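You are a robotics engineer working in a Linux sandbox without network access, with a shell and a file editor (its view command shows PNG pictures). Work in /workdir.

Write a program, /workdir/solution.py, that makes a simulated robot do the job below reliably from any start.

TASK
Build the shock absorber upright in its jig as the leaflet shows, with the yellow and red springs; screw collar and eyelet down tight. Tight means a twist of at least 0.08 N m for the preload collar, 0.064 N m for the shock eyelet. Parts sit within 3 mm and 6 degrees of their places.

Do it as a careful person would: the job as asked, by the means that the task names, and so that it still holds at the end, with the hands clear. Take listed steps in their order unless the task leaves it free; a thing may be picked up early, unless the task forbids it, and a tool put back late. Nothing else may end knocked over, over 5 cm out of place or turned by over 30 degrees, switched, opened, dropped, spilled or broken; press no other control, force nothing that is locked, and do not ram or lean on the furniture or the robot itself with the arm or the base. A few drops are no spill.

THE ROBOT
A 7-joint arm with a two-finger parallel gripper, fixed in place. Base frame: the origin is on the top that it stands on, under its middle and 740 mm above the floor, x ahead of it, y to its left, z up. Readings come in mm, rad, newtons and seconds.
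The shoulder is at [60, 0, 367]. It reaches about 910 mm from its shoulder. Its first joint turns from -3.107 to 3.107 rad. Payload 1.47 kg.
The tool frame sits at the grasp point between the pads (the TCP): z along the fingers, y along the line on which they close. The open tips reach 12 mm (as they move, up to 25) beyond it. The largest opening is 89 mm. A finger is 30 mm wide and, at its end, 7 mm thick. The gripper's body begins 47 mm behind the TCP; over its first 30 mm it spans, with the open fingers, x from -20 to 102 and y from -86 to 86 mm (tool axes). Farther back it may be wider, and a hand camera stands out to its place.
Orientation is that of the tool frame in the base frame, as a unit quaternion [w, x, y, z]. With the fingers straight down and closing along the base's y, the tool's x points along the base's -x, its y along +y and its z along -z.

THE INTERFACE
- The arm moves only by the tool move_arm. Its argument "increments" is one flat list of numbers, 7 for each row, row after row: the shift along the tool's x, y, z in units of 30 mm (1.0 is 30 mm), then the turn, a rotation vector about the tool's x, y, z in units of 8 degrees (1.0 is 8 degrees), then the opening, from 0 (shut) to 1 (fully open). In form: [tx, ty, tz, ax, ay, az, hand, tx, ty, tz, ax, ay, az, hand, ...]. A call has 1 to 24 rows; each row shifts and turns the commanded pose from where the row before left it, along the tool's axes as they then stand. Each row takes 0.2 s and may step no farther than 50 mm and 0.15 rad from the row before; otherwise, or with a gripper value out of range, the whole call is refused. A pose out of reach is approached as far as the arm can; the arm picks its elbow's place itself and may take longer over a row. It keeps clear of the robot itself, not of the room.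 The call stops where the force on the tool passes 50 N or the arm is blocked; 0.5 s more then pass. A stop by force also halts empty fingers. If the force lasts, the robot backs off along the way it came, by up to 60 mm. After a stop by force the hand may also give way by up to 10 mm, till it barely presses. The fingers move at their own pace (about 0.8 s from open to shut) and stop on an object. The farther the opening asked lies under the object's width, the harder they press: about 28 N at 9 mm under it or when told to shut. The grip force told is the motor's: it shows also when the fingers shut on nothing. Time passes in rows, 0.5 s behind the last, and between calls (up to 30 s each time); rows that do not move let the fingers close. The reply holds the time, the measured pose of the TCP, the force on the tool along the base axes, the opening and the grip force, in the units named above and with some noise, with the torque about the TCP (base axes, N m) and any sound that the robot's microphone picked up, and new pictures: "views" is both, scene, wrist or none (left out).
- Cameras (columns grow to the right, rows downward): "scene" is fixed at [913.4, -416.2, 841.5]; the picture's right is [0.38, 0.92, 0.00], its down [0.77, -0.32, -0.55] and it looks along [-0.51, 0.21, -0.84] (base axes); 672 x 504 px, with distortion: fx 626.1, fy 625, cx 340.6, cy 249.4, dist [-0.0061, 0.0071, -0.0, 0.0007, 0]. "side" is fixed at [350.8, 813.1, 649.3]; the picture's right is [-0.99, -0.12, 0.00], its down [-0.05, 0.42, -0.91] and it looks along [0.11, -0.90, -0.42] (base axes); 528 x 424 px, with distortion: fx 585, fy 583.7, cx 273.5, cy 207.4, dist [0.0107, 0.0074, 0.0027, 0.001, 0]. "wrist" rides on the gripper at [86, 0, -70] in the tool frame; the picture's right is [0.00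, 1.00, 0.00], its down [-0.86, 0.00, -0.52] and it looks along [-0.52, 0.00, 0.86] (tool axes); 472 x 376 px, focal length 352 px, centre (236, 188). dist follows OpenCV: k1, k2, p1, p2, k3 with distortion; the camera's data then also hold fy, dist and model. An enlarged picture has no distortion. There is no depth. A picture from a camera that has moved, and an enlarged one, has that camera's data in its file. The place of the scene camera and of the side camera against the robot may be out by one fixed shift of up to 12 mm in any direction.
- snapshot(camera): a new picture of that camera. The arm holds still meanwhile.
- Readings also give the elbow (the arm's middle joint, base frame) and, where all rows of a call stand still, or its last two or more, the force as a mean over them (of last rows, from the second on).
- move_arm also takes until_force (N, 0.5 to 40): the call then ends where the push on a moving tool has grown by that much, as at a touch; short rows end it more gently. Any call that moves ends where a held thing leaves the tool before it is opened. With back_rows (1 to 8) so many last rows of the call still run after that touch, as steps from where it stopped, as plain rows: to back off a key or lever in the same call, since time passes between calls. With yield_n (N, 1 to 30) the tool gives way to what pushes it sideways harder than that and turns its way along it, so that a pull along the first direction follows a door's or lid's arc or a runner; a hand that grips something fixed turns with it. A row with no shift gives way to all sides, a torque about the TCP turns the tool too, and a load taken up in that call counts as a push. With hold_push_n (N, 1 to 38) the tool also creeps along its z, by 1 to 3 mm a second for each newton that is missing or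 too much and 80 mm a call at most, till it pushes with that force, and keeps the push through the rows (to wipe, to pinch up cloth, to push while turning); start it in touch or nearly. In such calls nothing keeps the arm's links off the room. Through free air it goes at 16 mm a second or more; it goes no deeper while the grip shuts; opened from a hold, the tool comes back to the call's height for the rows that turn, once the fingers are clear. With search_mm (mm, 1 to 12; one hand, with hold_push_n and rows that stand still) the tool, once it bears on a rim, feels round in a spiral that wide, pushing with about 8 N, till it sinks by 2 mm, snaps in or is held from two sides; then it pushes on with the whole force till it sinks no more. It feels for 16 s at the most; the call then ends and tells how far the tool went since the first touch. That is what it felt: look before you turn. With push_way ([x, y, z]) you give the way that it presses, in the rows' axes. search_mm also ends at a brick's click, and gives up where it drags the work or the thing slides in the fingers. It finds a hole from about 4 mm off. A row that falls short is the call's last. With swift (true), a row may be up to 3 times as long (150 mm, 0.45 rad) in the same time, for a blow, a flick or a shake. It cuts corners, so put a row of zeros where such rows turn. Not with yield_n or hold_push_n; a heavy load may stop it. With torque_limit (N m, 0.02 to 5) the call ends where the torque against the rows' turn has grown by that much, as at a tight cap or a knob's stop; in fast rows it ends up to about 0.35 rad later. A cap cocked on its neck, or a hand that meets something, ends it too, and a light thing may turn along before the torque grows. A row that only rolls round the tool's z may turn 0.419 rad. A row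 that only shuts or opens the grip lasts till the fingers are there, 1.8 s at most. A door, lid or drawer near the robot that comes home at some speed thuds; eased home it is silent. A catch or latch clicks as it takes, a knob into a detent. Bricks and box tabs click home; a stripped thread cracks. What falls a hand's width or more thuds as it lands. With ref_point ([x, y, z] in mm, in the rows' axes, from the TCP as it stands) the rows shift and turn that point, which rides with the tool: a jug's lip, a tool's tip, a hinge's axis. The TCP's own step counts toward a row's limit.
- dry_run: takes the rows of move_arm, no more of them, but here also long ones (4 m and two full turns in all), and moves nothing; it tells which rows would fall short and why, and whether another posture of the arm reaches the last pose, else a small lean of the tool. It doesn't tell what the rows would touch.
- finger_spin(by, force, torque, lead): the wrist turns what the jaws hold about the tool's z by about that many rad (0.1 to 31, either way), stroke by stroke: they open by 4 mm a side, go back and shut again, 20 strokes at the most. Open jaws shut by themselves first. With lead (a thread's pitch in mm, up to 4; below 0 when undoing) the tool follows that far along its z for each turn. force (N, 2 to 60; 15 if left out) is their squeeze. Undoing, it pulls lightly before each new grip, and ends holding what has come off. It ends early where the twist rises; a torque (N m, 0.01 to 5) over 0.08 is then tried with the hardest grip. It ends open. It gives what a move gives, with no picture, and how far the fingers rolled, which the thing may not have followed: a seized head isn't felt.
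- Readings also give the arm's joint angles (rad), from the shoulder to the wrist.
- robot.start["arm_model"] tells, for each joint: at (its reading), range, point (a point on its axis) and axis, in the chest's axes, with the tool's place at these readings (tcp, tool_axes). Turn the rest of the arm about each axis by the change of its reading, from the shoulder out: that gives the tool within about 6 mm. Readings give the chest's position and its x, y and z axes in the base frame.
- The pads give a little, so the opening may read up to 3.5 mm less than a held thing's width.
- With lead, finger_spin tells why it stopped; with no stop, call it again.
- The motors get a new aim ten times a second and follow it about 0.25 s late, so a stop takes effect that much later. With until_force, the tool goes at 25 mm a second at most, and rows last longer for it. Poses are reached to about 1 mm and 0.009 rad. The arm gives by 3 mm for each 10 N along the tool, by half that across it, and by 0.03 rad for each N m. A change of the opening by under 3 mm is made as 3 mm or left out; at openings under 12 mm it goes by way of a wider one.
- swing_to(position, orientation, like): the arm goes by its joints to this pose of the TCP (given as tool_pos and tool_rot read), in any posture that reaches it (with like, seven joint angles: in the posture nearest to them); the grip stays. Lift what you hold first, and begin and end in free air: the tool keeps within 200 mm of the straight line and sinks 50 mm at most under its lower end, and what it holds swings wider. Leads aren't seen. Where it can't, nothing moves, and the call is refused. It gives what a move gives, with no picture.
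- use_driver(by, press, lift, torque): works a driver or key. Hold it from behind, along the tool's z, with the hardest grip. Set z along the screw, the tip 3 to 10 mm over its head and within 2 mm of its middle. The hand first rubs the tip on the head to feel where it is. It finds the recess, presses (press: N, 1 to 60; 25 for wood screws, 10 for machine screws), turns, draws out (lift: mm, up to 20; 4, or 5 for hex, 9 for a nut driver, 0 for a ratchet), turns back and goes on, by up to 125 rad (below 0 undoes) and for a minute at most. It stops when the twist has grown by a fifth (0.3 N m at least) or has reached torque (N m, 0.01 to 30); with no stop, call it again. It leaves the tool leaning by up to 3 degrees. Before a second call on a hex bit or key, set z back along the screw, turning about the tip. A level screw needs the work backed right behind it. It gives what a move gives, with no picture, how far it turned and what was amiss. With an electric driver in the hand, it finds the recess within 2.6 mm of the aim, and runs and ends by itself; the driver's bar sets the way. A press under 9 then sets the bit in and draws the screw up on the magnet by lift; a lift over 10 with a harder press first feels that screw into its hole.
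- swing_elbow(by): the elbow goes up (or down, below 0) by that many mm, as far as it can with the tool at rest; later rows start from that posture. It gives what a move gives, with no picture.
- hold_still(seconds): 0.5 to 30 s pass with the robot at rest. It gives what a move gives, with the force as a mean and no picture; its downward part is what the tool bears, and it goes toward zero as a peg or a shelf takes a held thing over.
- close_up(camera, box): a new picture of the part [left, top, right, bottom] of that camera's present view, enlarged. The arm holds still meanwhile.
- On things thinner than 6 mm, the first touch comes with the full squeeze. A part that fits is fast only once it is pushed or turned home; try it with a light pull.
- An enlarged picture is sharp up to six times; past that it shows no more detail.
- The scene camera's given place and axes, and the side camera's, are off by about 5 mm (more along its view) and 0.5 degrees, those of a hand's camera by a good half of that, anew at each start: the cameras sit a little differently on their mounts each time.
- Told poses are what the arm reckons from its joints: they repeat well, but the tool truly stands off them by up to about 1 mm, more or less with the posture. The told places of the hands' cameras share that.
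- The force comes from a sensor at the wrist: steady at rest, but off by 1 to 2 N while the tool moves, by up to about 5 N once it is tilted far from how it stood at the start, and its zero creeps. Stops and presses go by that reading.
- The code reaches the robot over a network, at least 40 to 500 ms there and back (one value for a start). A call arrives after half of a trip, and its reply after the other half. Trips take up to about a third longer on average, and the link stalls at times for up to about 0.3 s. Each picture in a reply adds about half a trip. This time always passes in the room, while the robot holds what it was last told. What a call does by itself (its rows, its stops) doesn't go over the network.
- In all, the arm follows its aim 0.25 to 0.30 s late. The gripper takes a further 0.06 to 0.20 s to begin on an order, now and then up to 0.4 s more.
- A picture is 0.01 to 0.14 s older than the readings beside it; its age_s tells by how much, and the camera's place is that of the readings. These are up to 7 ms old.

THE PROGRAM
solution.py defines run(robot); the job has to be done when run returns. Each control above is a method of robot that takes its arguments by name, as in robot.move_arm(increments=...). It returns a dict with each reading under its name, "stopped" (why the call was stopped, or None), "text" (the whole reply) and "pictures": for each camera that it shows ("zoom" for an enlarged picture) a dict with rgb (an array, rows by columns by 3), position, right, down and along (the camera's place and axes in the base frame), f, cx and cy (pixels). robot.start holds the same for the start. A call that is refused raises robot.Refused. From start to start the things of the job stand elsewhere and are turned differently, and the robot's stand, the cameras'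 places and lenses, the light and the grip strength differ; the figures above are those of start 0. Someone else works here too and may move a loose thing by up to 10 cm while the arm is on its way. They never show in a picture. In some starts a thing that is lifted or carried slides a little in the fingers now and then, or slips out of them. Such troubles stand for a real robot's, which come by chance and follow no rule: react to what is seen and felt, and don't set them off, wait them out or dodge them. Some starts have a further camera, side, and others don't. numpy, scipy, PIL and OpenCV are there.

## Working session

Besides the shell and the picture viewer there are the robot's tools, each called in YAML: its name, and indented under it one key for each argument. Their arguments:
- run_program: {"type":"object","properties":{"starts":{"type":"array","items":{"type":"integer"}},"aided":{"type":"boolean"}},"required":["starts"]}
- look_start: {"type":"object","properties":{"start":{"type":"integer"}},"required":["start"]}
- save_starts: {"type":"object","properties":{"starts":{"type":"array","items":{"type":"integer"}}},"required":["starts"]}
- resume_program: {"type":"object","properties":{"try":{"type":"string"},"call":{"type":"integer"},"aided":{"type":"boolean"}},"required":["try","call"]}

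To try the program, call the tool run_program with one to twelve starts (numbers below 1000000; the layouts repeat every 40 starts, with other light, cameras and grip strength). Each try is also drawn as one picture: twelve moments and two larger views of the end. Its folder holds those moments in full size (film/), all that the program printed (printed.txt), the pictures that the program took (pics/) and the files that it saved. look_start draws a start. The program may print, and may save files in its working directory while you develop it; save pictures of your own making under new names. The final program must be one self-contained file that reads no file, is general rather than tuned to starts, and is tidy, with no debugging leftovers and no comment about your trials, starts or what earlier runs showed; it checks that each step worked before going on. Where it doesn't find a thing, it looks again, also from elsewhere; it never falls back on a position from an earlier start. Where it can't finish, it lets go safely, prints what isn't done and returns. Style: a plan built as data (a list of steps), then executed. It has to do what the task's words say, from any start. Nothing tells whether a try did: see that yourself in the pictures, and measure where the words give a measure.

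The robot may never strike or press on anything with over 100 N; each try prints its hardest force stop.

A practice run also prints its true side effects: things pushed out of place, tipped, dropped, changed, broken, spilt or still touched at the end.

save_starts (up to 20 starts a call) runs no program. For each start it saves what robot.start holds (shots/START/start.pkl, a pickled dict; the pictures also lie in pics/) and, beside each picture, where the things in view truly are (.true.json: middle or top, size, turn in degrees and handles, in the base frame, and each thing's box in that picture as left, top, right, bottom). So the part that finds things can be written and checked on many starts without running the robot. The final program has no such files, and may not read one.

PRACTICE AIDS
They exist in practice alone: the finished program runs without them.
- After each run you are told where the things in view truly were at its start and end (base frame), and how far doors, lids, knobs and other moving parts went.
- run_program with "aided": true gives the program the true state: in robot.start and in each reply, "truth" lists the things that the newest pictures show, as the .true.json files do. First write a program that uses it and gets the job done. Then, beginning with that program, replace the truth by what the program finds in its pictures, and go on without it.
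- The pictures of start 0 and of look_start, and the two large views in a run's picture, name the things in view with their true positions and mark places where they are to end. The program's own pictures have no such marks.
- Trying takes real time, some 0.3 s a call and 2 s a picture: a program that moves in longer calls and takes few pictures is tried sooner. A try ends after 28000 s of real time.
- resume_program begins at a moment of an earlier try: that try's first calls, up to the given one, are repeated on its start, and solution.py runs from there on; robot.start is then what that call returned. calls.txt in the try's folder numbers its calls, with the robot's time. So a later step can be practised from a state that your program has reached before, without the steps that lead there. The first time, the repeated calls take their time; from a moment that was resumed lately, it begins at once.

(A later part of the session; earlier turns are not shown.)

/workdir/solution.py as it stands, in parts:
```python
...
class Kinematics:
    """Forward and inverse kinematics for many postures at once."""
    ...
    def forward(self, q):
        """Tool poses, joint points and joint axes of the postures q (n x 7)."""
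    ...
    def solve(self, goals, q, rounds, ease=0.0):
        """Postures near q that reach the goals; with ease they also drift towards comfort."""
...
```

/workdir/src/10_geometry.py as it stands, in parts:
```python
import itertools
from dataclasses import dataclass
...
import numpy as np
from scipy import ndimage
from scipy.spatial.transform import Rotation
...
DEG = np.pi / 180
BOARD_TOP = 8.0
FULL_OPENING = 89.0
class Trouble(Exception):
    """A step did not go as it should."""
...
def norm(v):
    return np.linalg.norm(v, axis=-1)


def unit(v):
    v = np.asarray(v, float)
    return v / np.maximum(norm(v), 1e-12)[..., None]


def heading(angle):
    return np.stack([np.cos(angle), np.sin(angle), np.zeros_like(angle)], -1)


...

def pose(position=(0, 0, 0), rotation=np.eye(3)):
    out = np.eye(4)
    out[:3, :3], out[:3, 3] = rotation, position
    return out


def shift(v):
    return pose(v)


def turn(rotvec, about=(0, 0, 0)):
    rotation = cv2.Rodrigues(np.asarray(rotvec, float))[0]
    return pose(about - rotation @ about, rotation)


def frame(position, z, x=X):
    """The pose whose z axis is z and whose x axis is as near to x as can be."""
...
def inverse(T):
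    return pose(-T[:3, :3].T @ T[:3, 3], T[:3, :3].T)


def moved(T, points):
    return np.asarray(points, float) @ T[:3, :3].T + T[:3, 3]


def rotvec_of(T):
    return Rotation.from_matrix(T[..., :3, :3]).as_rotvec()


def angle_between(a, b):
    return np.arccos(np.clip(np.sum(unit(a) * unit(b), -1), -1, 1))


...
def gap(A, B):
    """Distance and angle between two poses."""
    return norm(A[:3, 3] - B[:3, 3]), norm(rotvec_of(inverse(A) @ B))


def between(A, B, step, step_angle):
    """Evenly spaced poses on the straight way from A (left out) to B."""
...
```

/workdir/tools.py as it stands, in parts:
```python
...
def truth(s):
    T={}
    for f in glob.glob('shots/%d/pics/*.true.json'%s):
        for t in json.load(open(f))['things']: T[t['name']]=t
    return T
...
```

View /workdir/tmp/m0.png

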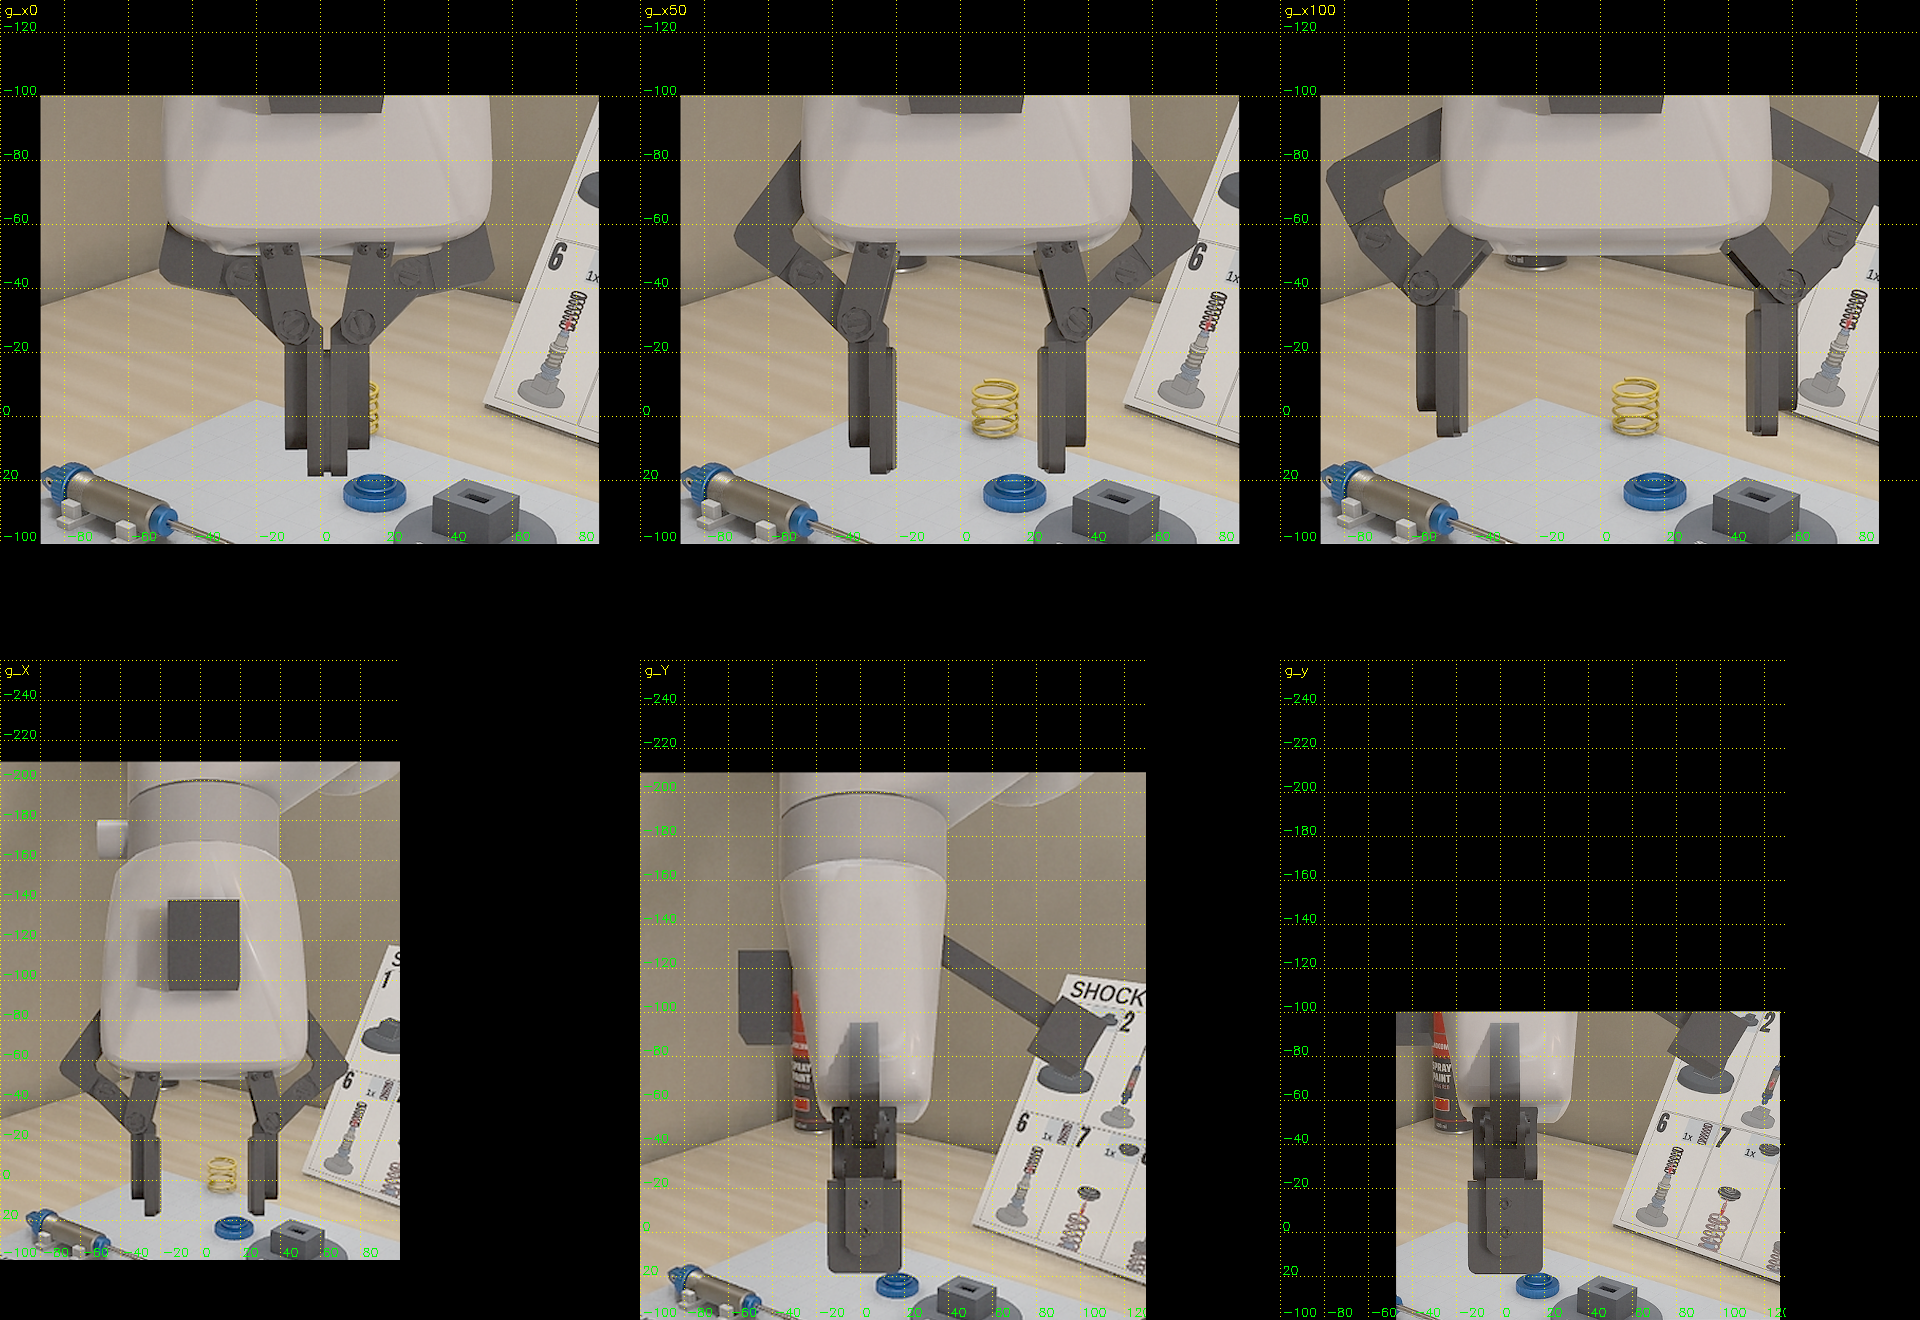

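View /workdir/tmp/m1.png

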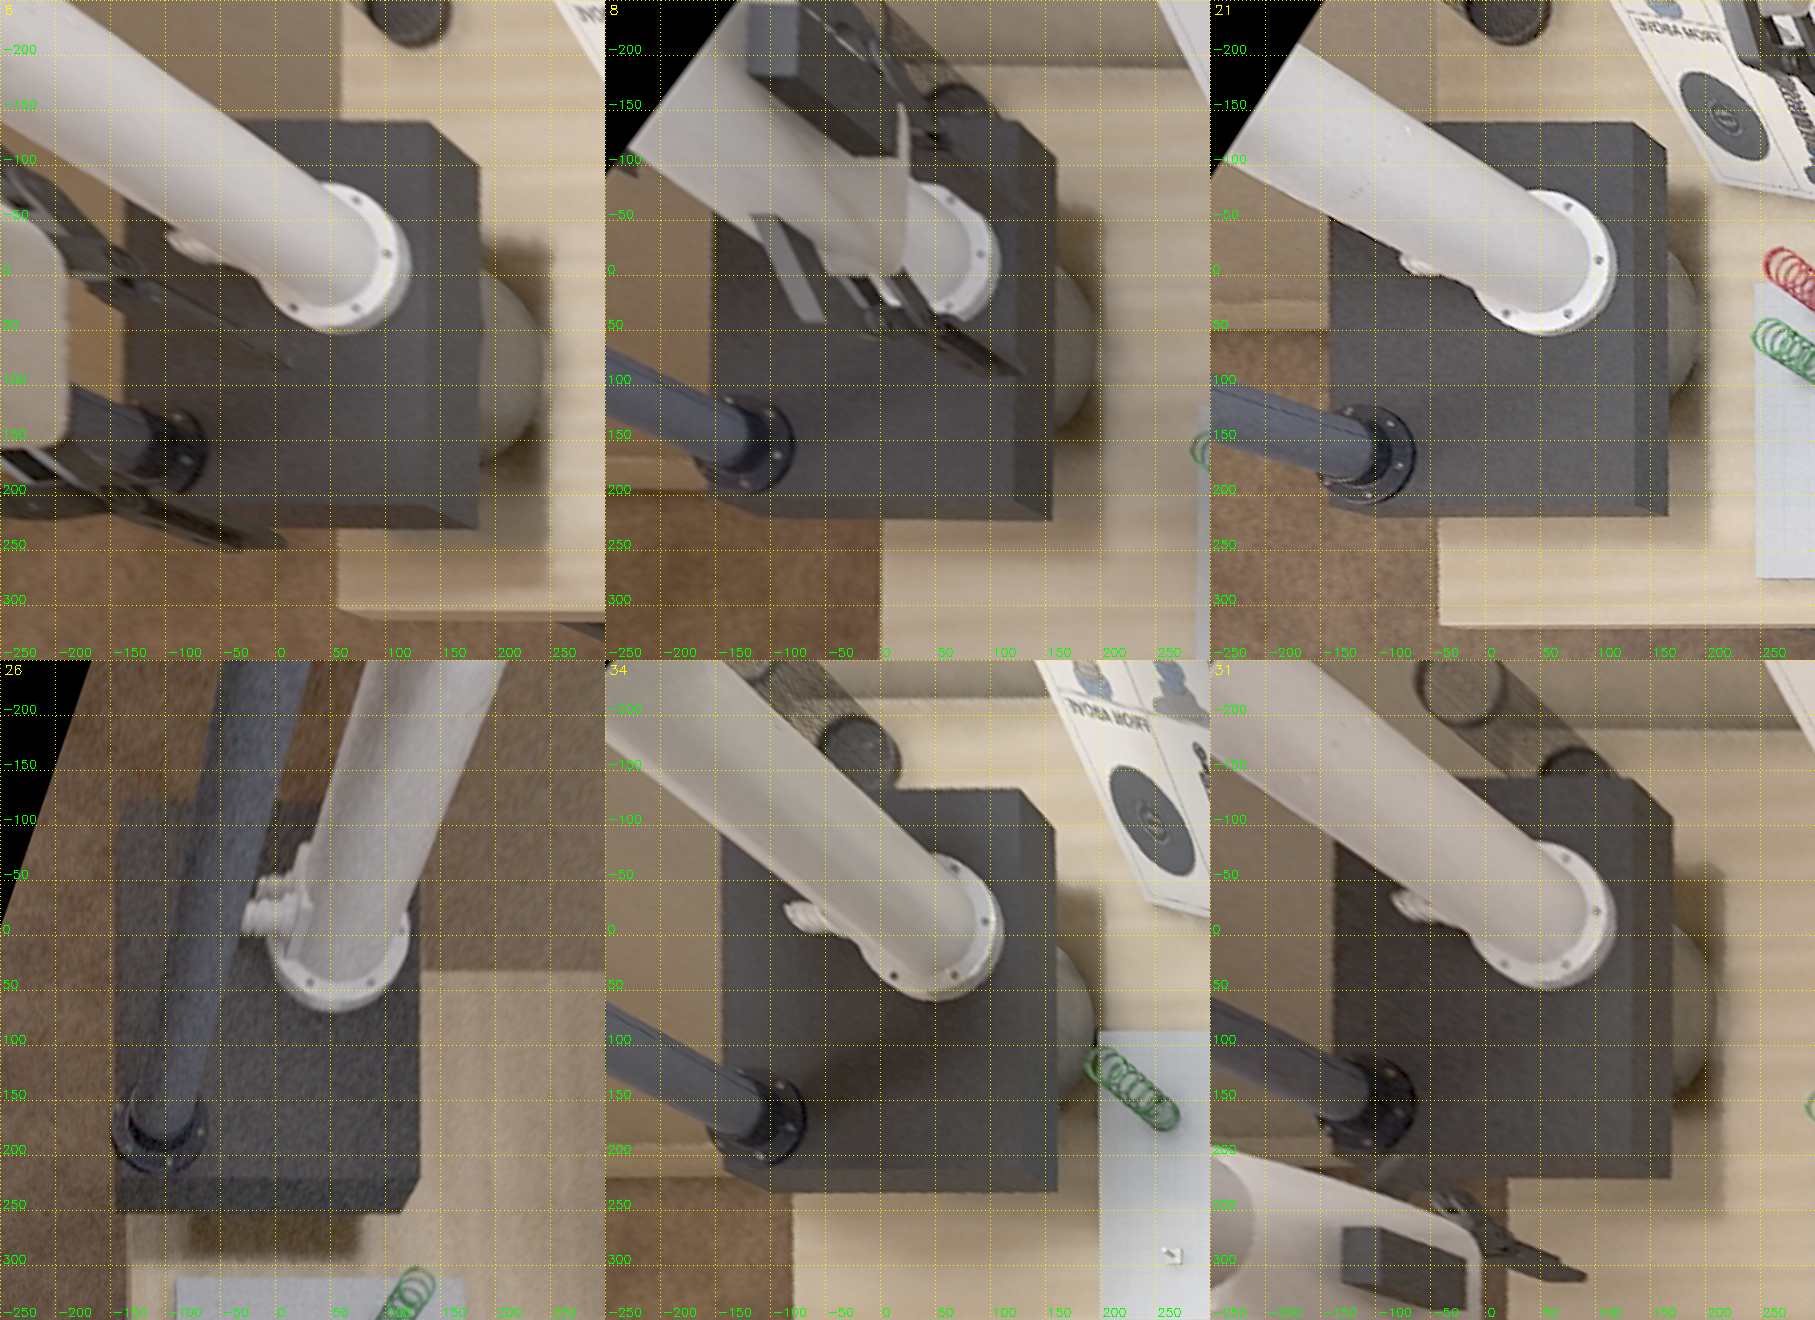

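```bash
cd /workdir; python3 - <<'EOF'
from tools import *
out=[]
for s in range(39):
    if s==19: continue
    T=truth(s)
    if 'shock leaflet' not in T or 'shock kit board' not in T: continue
    b=T['shock kit board']; l=T['shock leaflet']; a=np.radians(b['yaw']); R=np.array([[np.cos(a),np.sin(a)],[-np.sin(a),np.cos(a)]])
    p=R@(np.array(l['centre'][:2])-b['centre'][:2]); out.append((s,int(p[0]),int(p[1]),int((l['yaw']-b['yaw']+180)%360-180)))
print(out, l)
EOF
cat > src/20_shapes.py <<'EOF'
# ---------------------------------------------------------------- solids

def slab_span(start, way, half):
    """Where rays enter and leave the layer |coordinate| < half."""
    way = np.where(np.abs(way) < 1e-9, 1e-9, way)
    return -start / way - half / np.abs(way), -start / way + half / np.abs(way)


def circle_span(start, way, radius):
    """Where rays enter and leave a cylinder round the z axis."""
    a = np.sum(way[:, :2] ** 2, 1) + 1e-12
    middle = -np.sum(start[:, :2] * way[:, :2], 1) / a
    square = middle ** 2 - (np.sum(start[:, :2] ** 2, 1) - radius ** 2) / a
    half = np.sqrt(np.abs(square)) * np.sign(square)
    return middle - half, middle + half


def spread(low, high, spacing):
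    return np.linspace(low, high, int(np.ceil((high - low) / spacing)) + 1)


def line_edges(a, b, spacing, weight=1.0):
    """Points, directions and weights along a straight edge."""
    a, b = np.asarray(a, float), np.asarray(b, float)
    count = int(np.ceil(norm(b - a) / spacing))
    points = a + (b - a) * ((np.arange(count) + 0.5) / count)[:, None]
    return points, np.tile(unit(b - a), (count, 1)), np.full(count, weight)


def loop_edges(corners, spacing):
    return joined(line_edges(a, b, spacing) for a, b in zip(corners, np.roll(corners, 1, 0)))


def rectangle(half_x, half_y, z):
    return np.array([[half_x, half_y, z], [-half_x, half_y, z], [-half_x, -half_y, z], [half_x, -half_y, z]])


def joined(pieces):
    return tuple(np.concatenate(column) for column in zip(*pieces))


class Box:
    def __init__(self, x, y, z, place=np.eye(4)):
        spans = np.sort(np.array([x, y, z], float), 1)
        self.half = (spans[:, 1] - spans[:, 0]) / 2
        self.place = place @ shift(spans.mean(1))

    def distance(self, points):
        out = np.abs(points) - self.half
        return norm(np.maximum(out, 0)) + np.minimum(out.max(-1), 0)

    def blocks(self, start, way):
        enter, leave = slab_span(start, way, self.half - 0.2)
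        return np.maximum(enter.max(1), 0) < np.minimum(leave.min(1), 1)

    def edges(self, eye, spacing):
        top, bottom = (rectangle(*self.half * [1, 1, side]) for side in (1, -1))
        return joined([loop_edges(top, spacing), loop_edges(bottom, spacing)]
                      + [line_edges(a, b, spacing) for a, b in zip(top, bottom)])

    def surface(self, spacing):
        grid = np.array(list(itertools.product(*(spread(-h, h, spacing) for h in self.half))))
        return grid[self.distance(grid) > -1e-6]


class Tube:
    """A cylinder along z with rounded rims and perhaps a bore."""

    def __init__(self, radius, z, bore=0.0, fillet=0.6, place=np.eye(4)):
        self.radius, self.bore, self.fillet = radius, bore, fillet
        self.half = np.array([radius, radius, abs(z[1] - z[0]) / 2])
        self.place = place @ shift([0, 0, np.mean(z)])

    def distance(self, points):
        out = np.stack([norm(points[..., :2]) - self.radius, np.abs(points[..., 2]) - self.half[2]], -1)
        return norm(np.maximum(out, 0)) + np.minimum(out.max(-1), 0)

    def blocks(self, start, way):
        skin = 0.1 + 0.3 * self.fillet
        low, high = slab_span(start[:, 2], way[:, 2], self.half[2] - skin)
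        enter, leave = circle_span(start, way, self.radius - skin)
        enter, leave = np.maximum(np.maximum(enter, low), 0), np.minimum(np.minimum(leave, high), 1)
        if not self.bore:
            return enter < leave
        hole = circle_span(start, way, self.bore + 0.1)
        return (enter < leave) & ~((hole[0] <= enter) & (leave <= hole[1]))

    def edges(self, eye, spacing):
        radius, height, fillet = self.radius, self.half[2], self.fillet
        pieces = []
        for up in (Z, -Z):
            out = self.spokes(radius, spacing)
            along = np.cross(Z, out)
            core = out * (radius - fillet) + up * (height - fillet)
            side = unit(np.cross(along, eye - core))
            side *= np.sign(np.sum(side * (out + up), 1))[:, None]
            outline = (np.sum(side * out, 1) >= 0) & (side @ up >= 0)
            rim = core + fillet * np.where(outline[:, None], side, unit(out + up))
            pieces.append((rim, along, np.where(outline, 1.0, 0.3 if fillet < 2 else 0.0)))
            if self.bore:
                out = self.spokes(self.bore, spacing)
                pieces.append((out * self.bore + up * height, np.cross(Z, out), np.full(len(out), 0.7)))
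        if norm(eye[:2]) > radius + 1:
            for side in (1, -1):
                out = radius * heading(np.arctan2(eye[1], eye[0]) + side * np.arccos(radius / norm(eye[:2])))
                foreshortening = np.sin(angle_between(eye, Z))
                pieces.append(line_edges(out - Z * (height - fillet), out + Z * (height - fillet),
                                         spacing / max(foreshortening, 0.2)))
        return joined(pieces)

    def surface(self, spacing):
        wall = self.spokes(self.radius, spacing) * self.radius
        return np.concatenate([wall + Z * z for z in spread(-self.half[2], self.half[2], spacing)])

    @staticmethod
    def spokes(radius, spacing):
        return heading(np.linspace(0, 2 * np.pi, max(12, int(2 * np.pi * radius / spacing)), endpoint=False))


def bar(a, b, wide, thick, across):
    """A box from point a to point b that is `thick` along the direction `across`."""
    way = np.subtract(b, a)
    return Box((-thick / 2, thick / 2), (-wide / 2, wide / 2), (0, norm(way)), frame(a, way, across))


class Shape:
    """A rigid thing made of solids. Marks are edges drawn on it besides those of the solids."""

    def __init__(self, *solids, marks=None, spacing=1.6):
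        self.solids, self.marks, self.spacing = solids, marks, spacing
        self.inward = [inverse(solid.place) for solid in solids]
        corners = np.concatenate([moved(solid.place, solid.half * list(itertools.product((1, -1), repeat=3)))
                                  for solid in solids])
        self.low, self.high = corners.min(0), corners.max(0)

    def distance(self, points):
        return np.min([solid.distance(moved(T, points)) for solid, T in zip(self.solids, self.inward)], 0)

    def hides(self, points, eye):
        hidden = np.zeros(len(points), bool)
        for solid, T in zip(self.solids, self.inward):
            start = moved(T, points)
            hidden |= solid.blocks(start, moved(T, eye) - start)
        return hidden

    def surface(self, spacing):
        return np.concatenate([moved(solid.place, solid.surface(spacing)) for solid in self.solids])

    def outline(self, eye):
        """Points, directions and weights of the edges that show from the eye."""
        pieces = [self.marks] if self.marks else []
        for solid, T in zip(self.solids, self.inward):
            points, directions, weights = solid.edges(moved(T, eye), self.spacing)
            pieces.append((moved(solid.place, points), directions @ T[:3, :3], weights))
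        points, directions, weights = joined(pieces)
        shown = (weights > 0) & ~self.hides(points, eye)
        return points[shown], directions[shown], weights[shown]


class Spring(Shape):
    """A right-handed coil with closed ends; as an obstacle it counts as its envelope."""
    WIRE = 1.5

    def __init__(self, length, coils, colour, closed=0.9, closed_pitch=2.8, radius=16.5):
        super().__init__(Tube(18, (-length / 2, length / 2)))
        self.colour = colour
        turns = np.linspace(0, coils, int(coils * 72) + 1)
        end, rise = length / 2 - self.WIRE, closed * closed_pitch
        height = np.interp(turns, [0, closed, coils - closed, coils], [-end, rise - end, end - rise, end])
        self.wire = radius * heading(2 * np.pi * turns) + height[:, None] * Z
        self.wire_way = unit(np.gradient(self.wire, axis=0))

    def hides(self, points, eye):
        return np.zeros(len(points), bool)


EOF
cat > src/25_models.py <<'EOF'
# ---------------------------------------------------------------- the things of the job
# Each part has its origin in its middle and its z axis up as it stands in the finished shock.

SHAPES = {
    "jig": Shape(Tube(50, (-20, -4), fillet=3), Box((-20, 20), (-16.5, 16.5), (-6, 20)),
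                 marks=loop_edges(rectangle(10, 6.5, 20), 1.2), spacing=2.5),
    "body": Shape(Tube(3, (20, 88)), Tube(9, (10, 26), fillet=1), Tube(11.75, (-60, 17), fillet=1.5),
                  Tube(15, (-67, -56), fillet=1), Box((-8, 8), (-4, 4), (-81, -62)),
                  Box((-3.5, 3.5), (-3.7, 3.7), (-88, -78)), spacing=2),
    "collar": Shape(Tube(14.25, (-6.2, 6.5), bore=12.4), Tube(20.5, (-6.5, 2.5), bore=13.3)),
    "yellow spring": Spring(35, 5, "yellow"),
    "coupler": Shape(Tube(14.25, (-7, 7), bore=12.4), Tube(19, (-3.5, 3.5), bore=13.3)),
    "red spring": Spring(70, 8, "red"),
    "green spring": Spring(70, 8, "green"),
    "cup": Shape(Tube(9, (-6.7, 7), bore=3.5), Tube(14, (-7, 0), bore=5), Tube(19, (-2.5, 4), bore=6)),
    "eyelet": Shape(Tube(6.5, (-18.5, -1.5), bore=2.8),
                    Tube(10.5, (-4.5, 4.5), bore=4.9, place=frame([0, 0, 8], Y)), spacing=1.2),
    "board": Shape(Box((-280, 280), (-150, 150), (0, BOARD_TOP)), spacing=12),
    "leaflet": Shape(Box((-210, 210), (0, 4), (0, 297), turn([-27 * DEG, 0, 0])), spacing=12),
    "fittings": Shape(*[Box((x - 6, x + 6), (-76 + side * 12.5, -76 + side * 21), (BOARD_TOP, 24))
                        for x in (-174, -223) for side in (1, -1)]),
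    "table": Shape(Box((-2000, 2000), (-2000, 2000), (-200, 0))),
    "stand": Shape(Box((-137, 137), (-127, 227), (62, 107)), Tube(115, (0, 70), place=shift([0, 50, 0])),
                   Tube(68, (100, 430), place=shift([60, 0, 0])), Tube(40, (100, 1200), place=shift([-100, 175, 0]))),
}


def tip_reach(opening):
    """How far the fingertips stand out beyond the TCP."""
    return np.sqrt(55 ** 2 - (opening / 2 - 9) ** 2) - 29.4


@functools.lru_cache(64)
def fingers(opening):
    inner, tip = opening / 2, tip_reach(opening)
    solids = []
    for side in (1, -1):
        solids += [Box((-15.3, 15.3), (side * inner, side * (inner + 7)), (tip - 39, tip)),
                   Box((-9, 9), (side * (inner + 7), side * (inner + 13)), (tip - 42, tip - 7)),
                   Box((-14, 14), (side * (inner + 1), side * (inner + 17)), (tip - 56, tip - 39))]
    return Shape(*solids)


@functools.lru_cache(64)
def hand_points(opening):
    """Points all over the hand (tool frame), each with the room that it needs."""
    links = []
    for side in (1, -1):
        knuckle = (0, side * (opening / 2 + 9), tip_reach(opening) - 47)
        elbow = (0, side * (46 + 0.39 * opening), np.interp(opening, [0, 45, 89], [-45, -52, -65]))
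        links += [bar(knuckle, elbow, 16, 14, X), bar(elbow, (0, side * 40, -88), 16, 14, X),
                  bar(knuckle, (0, side * (14 + 0.27 * opening), -50), 13, 28, X)]
    housing = Shape(*links, Box((-24, 24), (-51, 51), (-85, -46)), Box((-30, 30), (-51, 51), (-125, -85)),
                    Box((-37, 37), (-47, 47), (-162, -125)), Tube(42, (-200, -160)),
                    Box((-56, -30), (-17, 17), (-122, -79)), bar((35, 0, -120), (84, 0, -94), 12, 12, Y),
                    bar((100.5, 0, -96), (86.5, 0, -69), 27, 34, Y))
    tips, rest = fingers(opening).surface(4.5), housing.surface(7)
    rest = rest[housing.distance(rest) > -1]
    return np.vstack([tips, rest]), np.r_[np.zeros(len(tips)), np.full(len(rest), 1.5)]


EOF
sed -i 's/^import itertools/import functools\nimport itertools/' src/10_geometry.py
cat > src/30_vision.py <<'EOF'
# ---------------------------------------------------------------- seeing

def smooth(image, sigma):
    return cv2.GaussianBlur(image, (0, 0), sigma)


def sample(image, uv):
    """The image's values at the pixel places uv (... x 2); nought outside."""
    flat = np.clip(uv, -9, 9999).astype(np.float32).reshape(-1, uv.shape[-2], 2)
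    values = cv2.remap(image, flat, None, cv2.INTER_LINEAR)
    return values.reshape(uv.shape[:-1] + image.shape[2:])


class Lens:
    """What has been learnt about a camera: its colour cast, and its error on the hand."""

    def __init__(self):
        self.gain = np.ones(3, np.float32)
        self.error = np.eye(4)


class View:
    """A picture with its camera. Tool and opening are given for the wrist camera."""

    def __init__(self, picture, lens, tool=None, opening=0):
        self.rgb, self.lens, self.tool, self.opening = np.asarray(picture["rgb"]), lens, tool, round(opening)
        self.told = pose(picture["position"], np.column_stack([picture[k] for k in ("right", "down", "along")]))
        self.focal = np.array([picture["f"], picture.get("fy") or picture["f"]], float)
        self.centre = np.array([picture["cx"], picture["cy"]], float) - 0.5
        self.size = np.array(self.rgb.shape[1::-1])
        self.masks = {}

    @property
    def camera(self):
        return self.told if self.tool is None else self.tool @ self.lens.error @ inverse(self.tool) @ self.told

    @property
    def eye(self):
        return self.camera[:3, 3]

    def project(self, points):
        local = moved(inverse(self.camera), points)
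        return self.centre + self.focal * local[..., :2] / np.maximum(local[..., 2:], 1e-3)

    def pixel(self, point):
        """Millimetres per pixel at a point."""
        return norm(point - self.eye) / self.focal[0]

    def sees(self, points, screens=()):
        """Which points lie in the picture and behind neither the fingers nor a screen (shape, pose)."""
        uv, eye = self.project(points), self.eye
        seen = np.all((uv > 2) & (uv < self.size - 3), 1)
        if self.tool is not None:
            screens = [(fingers(self.opening), self.tool), *screens]
        for shape, T in screens:
            seen[seen] = ~shape.hides(moved(inverse(T), points[seen]), moved(inverse(T), eye))
        return seen

    @functools.cached_property
    def image(self):
        return smooth(self.rgb.astype(np.float32) * self.lens.gain, 0.9)

    @functools.cached_property
    def edges(self):
        """Squared contrast times (cos, sin) of twice its direction, in units of a faint edge."""
        level = smooth(self.image.mean(2), 4)[..., None] + 25
        gx, gy = (cv2.Sobel(self.image, cv2.CV_32F, *order) / level for order in ((1, 0), (0, 1)))
        field = np.dstack([np.sum(gx * gx - gy * gy, 2), np.sum(2 * gx * gy, 2)])
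        return field / np.float32(max(0.15 ** 2, 6 * np.median(norm(field))))

    @functools.cached_property
    def soft_edges(self):
        """The edges with their contrast levelled, blurred for a coarse search."""
        return smooth(self.edges / (norm(self.edges)[..., None] + 4), 1.5)

    def mask(self, colour):
        """How surely each pixel has this colour, from 0 to 1."""
        if colour not in self.masks:
            r, g, b = np.moveaxis(self.image, 2, 0)
            grey = (r + g + b) / 3
            if colour == "red":
                excess = (r - np.maximum(g, b)) / (r + 12) - 0.36
            elif colour == "green":
                excess = (g - np.maximum(r, b)) / (g + 12) - 0.14
            elif colour == "blue":
                excess = (b - r) / (b + 12) - 0.38
            elif colour == "yellow":
                excess = np.minimum((g - b) / (g + 8) - 0.52, 0.28 - np.abs(g / (r + 1) - 0.78))
            else:
                around = cv2.morphologyEx(smooth(grey, 2), cv2.MORPH_CLOSE, np.ones((75, 75), np.uint8))
                excess = np.minimum(0.5 - grey / (around + 1), 0.4 - np.ptp(self.image, axis=2) / (grey + 20))
            self.masks[colour] = np.clip(0.5 + 5 * excess, 0, 1).astype(np.float32)
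        return self.masks[colour]


def doubled_normal(direction):
    """(cos, sin) of twice the angle of the normal to an image direction."""
    x, y = np.moveaxis(unit(direction), -1, 0)
    return np.stack([y * y - x * x, -2 * x * y], -1)


def visible_outline(shape, T, view, screens):
    points, directions, weights = shape.outline(moved(inverse(T), view.eye))
    points, directions = moved(T, points), directions @ T[:3, :3].T
    seen = view.sees(points, screens)
    return points[seen], directions[seen], weights[seen]


def match_edges(shape, T, view, reach, screens):
    """Pairs the shape's edges with those of the picture.

    Gives points, the directions across their edges, the picture's offsets along these, weights,
    and the (found, expected) amount of edge."""
    points, directions, weights = visible_outline(shape, T, view, screens)
    if len(points) < 8:
        return None
    across = unit(np.cross(directions, points - view.eye))
    pixel = view.pixel(points.mean(0))
    reach = max(reach, 0.9 * pixel)
    step = max(0.6 * pixel, reach / 14)
    offsets = step * np.arange(-np.ceil(2 * reach / step) - 1, np.ceil(2 * reach / step) + 2)
    uv = view.project(points)
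    lines = uv[:, None] + offsets[:, None] * (view.project(points + across) - uv)[:, None]
    normal = doubled_normal(view.project(points + 0.5 * directions) - uv)
    strength = np.sqrt(np.maximum(np.sum(sample(view.edges, lines) * normal[:, None], 2), 0))
    before, here, after = strength[:, :-2], strength[:, 1:-1], strength[:, 2:]
    places = offsets[1:-1] + step * np.clip(0.5 * (after - before) / np.maximum(2 * here - before - after, 1e-6), -1, 1)
    merit = ((here > before) & (here >= after)) * here ** 2 / (here ** 2 + 1) * np.exp(-0.5 * (places / reach) ** 2)
    best = np.arange(len(points)), np.argmax(merit * here ** 0.3, 1)
    found = weights * merit[best]
    return points, across, places[best], found, (found.sum(), weights.sum())


def match_wire(spring, T, view, reach, screens):
    """As match_edges, for a spring: pairs its wire with the pixels of its colour, both ways."""
    points, directions = moved(T, spring.wire), spring.wire_way @ T[:3, :3].T
    seen = view.sees(points, screens)
    rows, columns = np.nonzero(view.mask(spring.colour) > 0.5)
    if seen.sum() < 20 or len(rows) < 20:
        return None
    points, directions = points[seen], directions[seen]
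    across = unit(np.cross(directions, points - view.eye))
    uv = view.project(points)
    stride = view.project(points + across) - uv
    pixels = np.column_stack([columns, rows])
    pixels = pixels[np.all((pixels > uv.min(0) - 8 * norm(stride).max()) & (pixels < uv.max(0) + 8 * norm(stride).max()), 1)]
    if len(pixels) < 20:
        return None
    pixels = pixels[np.random.default_rng(0).permutation(len(pixels))[:1500]]
    own = np.r_[cKDTree(uv).query(pixels)[1], np.arange(len(uv))]
    partner = np.vstack([pixels, pixels[cKDTree(pixels).query(uv)[1]]])
    offsets = np.sum((partner - uv[own]) * stride[own], 1) / norm(stride[own]) ** 2
    apart = norm(partner - uv[own]) / norm(stride[own])
    slack = np.r_[np.full(len(pixels), spring.WIRE + 0.5 * view.pixel(T[:3, 3])), np.full(len(uv), 0.6)]
    near = 1 / (1 + (np.maximum(apart - slack, 0) / max(reach, 0.4)) ** 2)
    share = np.r_[np.full(len(pixels), 0.4 * len(uv) / len(pixels)), np.full(len(uv), 0.2)]
    covered = near[:len(pixels)].mean() * near[len(pixels):].mean()
    return points[own], across[own], offsets, share * near, (covered * len(uv), len(uv))


def match(shape, *arguments):
    return (match_wire if isinstance(shape, Spring) else match_edges)(shape, *arguments)


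def agreement(shape, T, views, screens=()):
    """The share of the shape's expected edges (or wire) that the views show where they should be."""
    matches = [match(shape, T, view, 0.45, screens) for view in views]
    found, expected = np.sum([(0, 1e-6)] + [m[4] for m in matches if m], 0)
    return found / expected


FREE = (30, 30, 30, 1, 1, 1)
ON_BOARD = (30, 30, 0.01, 1e-4, 1e-4, 1)


def fit(shape, guess, views, freedom=FREE, axes=np.eye(3), reaches=(3, 2, 1.2, 0.7, 0.45), screens=()):
    """Moves the shape from the guess till it fits the views. Gives (agreement, pose).

    Freedom tells how far it may be expected to shift along and turn about the given axes."""
    T = guess
    spring_back = np.diag(1 / np.square(freedom))
    for reach in np.repeat(reaches, 2):
        away = np.r_[(T - guess)[:3, 3] @ axes, rotvec_of(T @ inverse(guess)) @ axes]
        H, g = spring_back + np.diag([0.5, 0.5, 0.5, 150, 150, 150]), -spring_back @ away
        for found in filter(None, (match(shape, T, view, reach, screens) for view in views)):
            points, across, offsets, weights, _ = found
            J = np.hstack([across @ axes, np.cross(points - T[:3, 3], across) @ axes])
            H, g = H + 4 * (J.T * weights) @ J, g + 4 * (J.T * weights) @ offsets
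        step = np.linalg.solve(H, g)
        T = shift(axes @ step[:3]) @ turn(axes @ step[3:], T[:3, 3]) @ T
    return agreement(shape, T, views, screens), T


def best_fit(shape, guesses, views, keep=3, **options):
    """Fits many guesses roughly and the most promising ones fully."""
    rough = sorted((fit(shape, guess, views, reaches=(4, 2), **options) for guess in guesses), key=lambda f: -f[0])
    return max((fit(shape, T, views, reaches=(2, 1.2, 0.7, 0.45), **options) for _, T in rough[:keep]),
               key=lambda f: f[0])


def calibrate(lens, shape, T, views):
    """Finds the wrist camera's error on the hand from views of one thing that stands on the board."""
    spring_back = np.diag(1 / np.square([3, 3, 3, 0.006, 0.006, 0.006]))
    for reach in np.repeat((4, 3, 2, 1.2, 0.7, 0.45), 3):
        H, g = np.eye(9) * 0.1, np.zeros(9)
        H[:6, :6] += spring_back
        g[:6] -= spring_back @ np.r_[lens.error[:3, 3], rotvec_of(lens.error)]
        for view in views:
            found = match(shape, T, view, reach, ())
            if found:
                points, across, offsets, weights, _ = found
                local, way = moved(inverse(view.tool), points), across @ view.tool[:3, :3]
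                J = np.column_stack([-way, -np.cross(local, way), across[:, :2], np.cross(points - T[:3, 3], across)[:, 2]])
                H, g = H + (J.T * weights) @ J, g + (J.T * weights) @ offsets
        step = np.linalg.solve(H, g)
        lens.error = shift(step[:3]) @ turn(step[3:6]) @ lens.error
        T = shift([*step[6:8], 0]) @ turn(Z * step[8], T[:3, 3]) @ T
    return T


EOF
sed -i 's/^from scipy import ndimage/from scipy import ndimage\nfrom scipy.spatial import cKDTree/' src/10_geometry.py
cat > src/45_world.py <<'EOF'
# ---------------------------------------------------------------- what stands where

class World:
    """The poses of all things as last seen."""

    def __init__(self):
        self.poses = {"table": np.eye(4), "stand": np.eye(4)}

    def things(self, without=()):
        return [(SHAPES[name], T) for name, T in self.poses.items() if name not in without]

    def clearance(self, points, needs, without=(), enough=20.0):
        """The least room (at most `enough`) that each set of points (sets x points x 3) has to spare."""
        room = np.full(len(points), enough)
        owner = np.repeat(np.arange(len(points)), points.shape[1])
        needs, points = np.tile(needs, len(points)), points.reshape(-1, 3)
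        for shape, T in self.things(without):
            top = T[2, 3] + np.maximum(T[2, :3] * shape.low, T[2, :3] * shape.high).sum()
            near = np.flatnonzero(points[:, 2] - needs < top + enough)
            local = moved(inverse(T), points[near])
            close = np.maximum(shape.low - local, local - shape.high).max(1) - needs[near] < enough
            near = near[close]
            np.minimum.at(room, owner[near], shape.distance(local[close]) - needs[near])
        return room

    def hand_clearance(self, tools, opening, without=(), load=None, enough=20.0):
        """The room round the hand, and round the points of its load, at each of the tool poses."""
        points, needs = hand_points(round(opening))
        if load is not None:
            points, needs = np.vstack([points, load]), np.r_[needs, np.zeros(len(load))]
        tools = np.asarray(tools)
        placed = points @ tools[:, :3, :3].transpose(0, 2, 1) + tools[:, None, :3, 3]
        return self.clearance(placed, needs, without, enough)

    def arm_clearance(self, kinematics, postures):
        tools, joints, _ = kinematics.forward(postures)
        balls = [tools[:, :3, 3] - tools[:, :3, 2] * back for back in (205, 245)]
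        balls += [joints[:, 5] + (joints[:, 3] - joints[:, 5]) * share for share in (0, 0.25, 0.5, 0.75, 1)]
        return self.clearance(np.stack(balls, 1), np.array([48, 48, 72, 66, 66, 70, 75.0]), ("stand",))

    def in_sight(self, point, eye, without=()):
        return not any(shape.hides(moved(inverse(T), [point]), moved(inverse(T), eye))[0]
                       for shape, T in self.things(without))


EOF
cat > src/50_arm.py <<'EOF'
# ---------------------------------------------------------------- moving

class Dropped(Trouble):
    """The held part has left the fingers."""


@dataclass
class Option:
    """One way to do a piece of work: the tool poses that it passes, the first in free air."""
    cost: float
    path: list
    detail: object = None
    posture: np.ndarray = None


class Arm:
    """Moves the hand clear of everything in the world, and takes the wrist camera's pictures."""

    def __init__(self, robot, world):
        self.robot, self.world, self.lens = robot, world, Lens()
        self.kinematics = Kinematics(robot.start)
        self.note(robot.start)
        self.aim, self.opening = self.tool, min(self.width, FULL_OPENING)
        self.load = None
        self.blank = View(robot.start["pictures"]["wrist"], self.lens)
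        self.mount = inverse(self.tool) @ self.blank.told

    def note(self, reply):
        w, x, y, z = reply["tool_rot"]
        self.tool = pose(reply["tool_pos"], Rotation.from_quat([x, y, z, w]).as_matrix())
        self.joints, self.width = np.array(reply["joint angles"]), reply["grip_width"]
        self.force = np.array(reply.get("mean force") or reply["contact_force"])
        self.torque = np.array(reply["wrist_torque"])
        self.stopped = reply["stopped"]
        if self.stopped:
            self.aim = self.tool

    def rows(self, poses):
        rows, last = [], self.aim
        for T in poses:
            step, last = inverse(last) @ T, T
            rows += [*step[:3, 3] / 30, *rotvec_of(step) / (8 * DEG), self.opening / FULL_OPENING]
        return [float(value) for value in rows]

    def follow(self, poses, **options):
        """Passes through poses that are each a row apart. Gives why it stopped early, if it did."""
        for first in range(0, len(poses), 24):
            batch = poses[first:first + 24]
            increments, self.aim = self.rows(batch), batch[-1]
            self.note(self.robot.move_arm(increments=increments, **options))
            self.check_load()
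            if self.stopped:
                return self.stopped
        return None

    def go(self, *goals, step=35, step_angle=0.13, **options):
        """Goes straight from goal to goal."""
        return self.follow([T for A, B in zip((self.aim, *goals), goals) for T in between(A, B, step, step_angle)],
                           **options)

    def go_freely(self, *goals, **options):
        if self.go(*goals, **options):
            raise Trouble(f"the arm was stopped: {self.stopped}")

    def go_exactly(self, goal):
        """Goes to the goal and takes up what the readings say is left of the way."""
        self.go_freely(goal, goal)
        for _ in range(2):
            if gap(self.tool, goal)[0] > 0.35:
                self.aim = self.aim @ inverse(goal) @ self.tool
                self.go_freely(goal, goal)

    def set_opening(self, opening):
        self.opening = float(np.clip(opening, 0, FULL_OPENING))
        self.follow([self.aim] * 2)

    def rest(self, seconds=0.5):
        self.note(self.robot.hold_still(seconds=seconds))

    def check_load(self):
        if self.load is not None and self.width < 5:
            self.load = None
            raise Dropped("the part slipped out of the fingers")

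    def reaches(self, goals):
        """Whether the robot itself finds the straight ways through these goals within reach."""
        poses = [T for A, B in zip((self.aim, *goals), goals) for T in between(A, B, 150, 0.5)]
        return not self.robot.dry_run(increments=self.rows(poses[:24])).get("would fall short")

    def rank(self, options):
        """The options that the arm can carry out, each with its first posture, cheapest first."""
        if not options:
            return []
        kinematics = self.kinematics
        paths = np.array([option.path for option in options])
        bearing = np.arctan2(paths[:, 0, 1, 3], paths[:, 0, 0, 3] - kinematics.points[0, 0])
        seeds = [np.tile(self.joints, (len(options), 1))]
        for forearm, wrist, roll in ((0, 1.1, 0), (0, 1.1, 3), (1.5, 0.9, 0), (-1.5, 0.9, 0), (0, -0.7, 0), (3, -0.7, 0)):
            seeds.append(np.column_stack([bearing, np.tile([0.2, 0, 2, forearm, wrist, roll], (len(options), 1))]))
        owner = np.tile(np.arange(len(options)), len(seeds))
        first, good = kinematics.solve(paths[owner, 0], np.vstack(seeds), 24, ease=0.3)
        good &= kinematics.room(first) > 0.08
        owner, first = owner[good], first[good]
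        q, strain = first, np.zeros(len(first))
        for k in range(paths.shape[1]):
            if not len(q):
                return []
            q, good = kinematics.solve(paths[owner, k], q, 5)
            room = kinematics.room(q)
            strain = np.maximum(strain, 8 * np.maximum(0.3 - room, 0) + 8 * np.maximum(0.35 - np.abs(q[:, 5]), 0)
                                + 4 * np.maximum(q[:, 5] - 2.1, 0) + 4 * np.maximum(0.9 - q[:, 3], 0)
                                + 0.4 * (q[:, 5] < 0) + 0.5 * np.abs(q[:, 2]))
            good &= (room > 0.08) & (q[:, 3] > 0.6) & (self.world.arm_clearance(kinematics, q) > 5)
            owner, first, q, strain = owner[good], first[good], q[good], strain[good]
        costs = np.array([options[k].cost for k in owner]) + strain + 0.12 * norm(first - self.joints)
        ranked = {}
        for k in np.argsort(costs):
            option = options[owner[k]]
            ranked.setdefault(owner[k], Option(costs[k], option.path, option.detail, first[k]))
        return list(ranked.values())

    def enter(self, options):
        """Goes to the first pose of the best option that proves workable, and gives that option."""
        for option in self.rank(options)[:8]:
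            if self.travel(option.posture):
                self.go_freely(option.path[0])
                if len(option.path) == 1 or self.reaches(option.path[1:]):
                    return option
        raise Trouble("the arm finds no way to get there")

    def raised(self, posture, height):
        T = self.kinematics.forward(posture)[0]
        T[0, 2, 3] = max(T[0, 2, 3], height)
        q = self.kinematics.solve(T, [posture], 10)[0][0]
        return np.clip(q, self.kinematics.low + 0.05, self.kinematics.high - 0.05)

    def route_is_clear(self, route):
        postures = np.vstack([np.linspace(a, b, int(np.abs(b - a).max() / 0.04) + 2) for a, b in zip(route, route[1:])])
        tools = self.kinematics.forward(postures)[0]
        room = self.world.hand_clearance(tools, self.width, load=self.load)
        from_ends = np.minimum(norm(tools[:, :3, 3] - tools[0, :3, 3]), norm(tools[:, :3, 3] - tools[-1, :3, 3]))
        ends = min(room[0], room[-1], 15)
        return (np.all(room >= np.minimum(15, ends - 1 + 0.2 * from_ends))
                and tools[:, 2, 3].min() > min(tools[0, 2, 3], tools[-1, 2, 3], 150) - 10
                and self.world.arm_clearance(self.kinematics, postures).min() > 0)

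    def travel(self, posture):
        """Swings to a posture, no higher than needed to stay clear. Tells whether it got there."""
        for height in (0, 190, 250, 310, 380, 460):
            route = [self.joints, self.raised(self.joints, height), self.raised(posture, height), posture]
            if self.route_is_clear(route):
                try:
                    for a, b in zip(route, route[1:]):
                        pieces = int(np.ceil(np.max(np.abs(b - a) / [0.9, 0.9, 0.9, 0.9, 1.3, 1.1, 2.5]) - 0.02))
                        for q in np.linspace(a, b, pieces + 1)[1:]:
                            self.swing(q)
                    return True
                except self.robot.Refused:
                    continue
        return False

    def swing(self, posture):
        T = self.kinematics.forward(posture)[0][0]
        x, y, z, w = Rotation.from_matrix(T[:3, :3]).as_quat()
        reply = self.robot.swing_to(position=T[:3, 3].tolist(), orientation=[float(v) for v in (w, x, y, z)],
                                    like=posture.tolist())
        self.aim = T
        self.note(reply)
        self.check_load()
        if self.stopped:
            raise Trouble(f"the arm was stopped: {self.stopped}")

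    def picture(self, point=None, radius=None):
        """A wrist picture: the whole view, or enlarged round a point."""
        if point is None:
            picture = self.robot.snapshot(camera="wrist")["pictures"]["wrist"]
        else:
            self.blank.told, self.blank.tool = self.tool @ self.mount, self.tool
            size = self.blank.size
            half = np.clip(radius / self.blank.pixel(point) / size[1], 1 / 12, 1 / 2) * size
            middle = np.clip(self.blank.project(point), half, size - half)
            box = [float(value) for value in (*(middle - half), *(middle + half))]
            picture = self.robot.close_up(camera="wrist", box=box)["pictures"]["zoom"]
        tool = self.tool.copy()
        tool[:3, 3] = picture["position"] - tool[:3, :3] @ self.mount[:3, 3]
        return View(picture, self.lens, tool, self.width)

    def look_from(self, point, distance, slant, shun=(), without=(), rolls=None):
        """Aims the wrist camera at a point, slanted about this much and well apart from the shunned eyes."""
        options = []
        for lean in (slant, abs(slant - 17 * DEG), slant + 15 * DEG, slant + 28 * DEG):
            for bearing in np.arange(0, 360, 30) * DEG:
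                way = np.sin(lean) * heading(bearing) + np.cos(lean) * Z
                eye = point + distance * way
                sides = unit(np.cross(way, heading(np.arange(4) * np.pi / 2 + 0.1)))
                if (all(angle_between(way, other - point) > 33 * DEG for other in shun)
                        and all(self.world.in_sight(point + 20 * way + 22 * side, eye, ("table", "board", *without)) for side in sides)):
                    for roll in np.arange(0, 360, 60) * DEG if rolls is None else rolls:
                        tool = frame(eye, -way, heading(roll)) @ inverse(self.mount)
                        options.append(Option(2.5 * abs(lean - slant) + 0.6 * angle_between(tool[:3, 2], -Z), [tool]))
        options.sort(key=lambda option: option.cost + 0.3 * gap(option.path[0], self.tool)[1])
        for first in range(0, len(options), 100):
            batch = options[first:first + 100]
            room = self.world.hand_clearance([option.path[0] for option in batch], self.width, load=self.load)
            batch = [option for option, spare in zip(batch, room) if spare >= 18]
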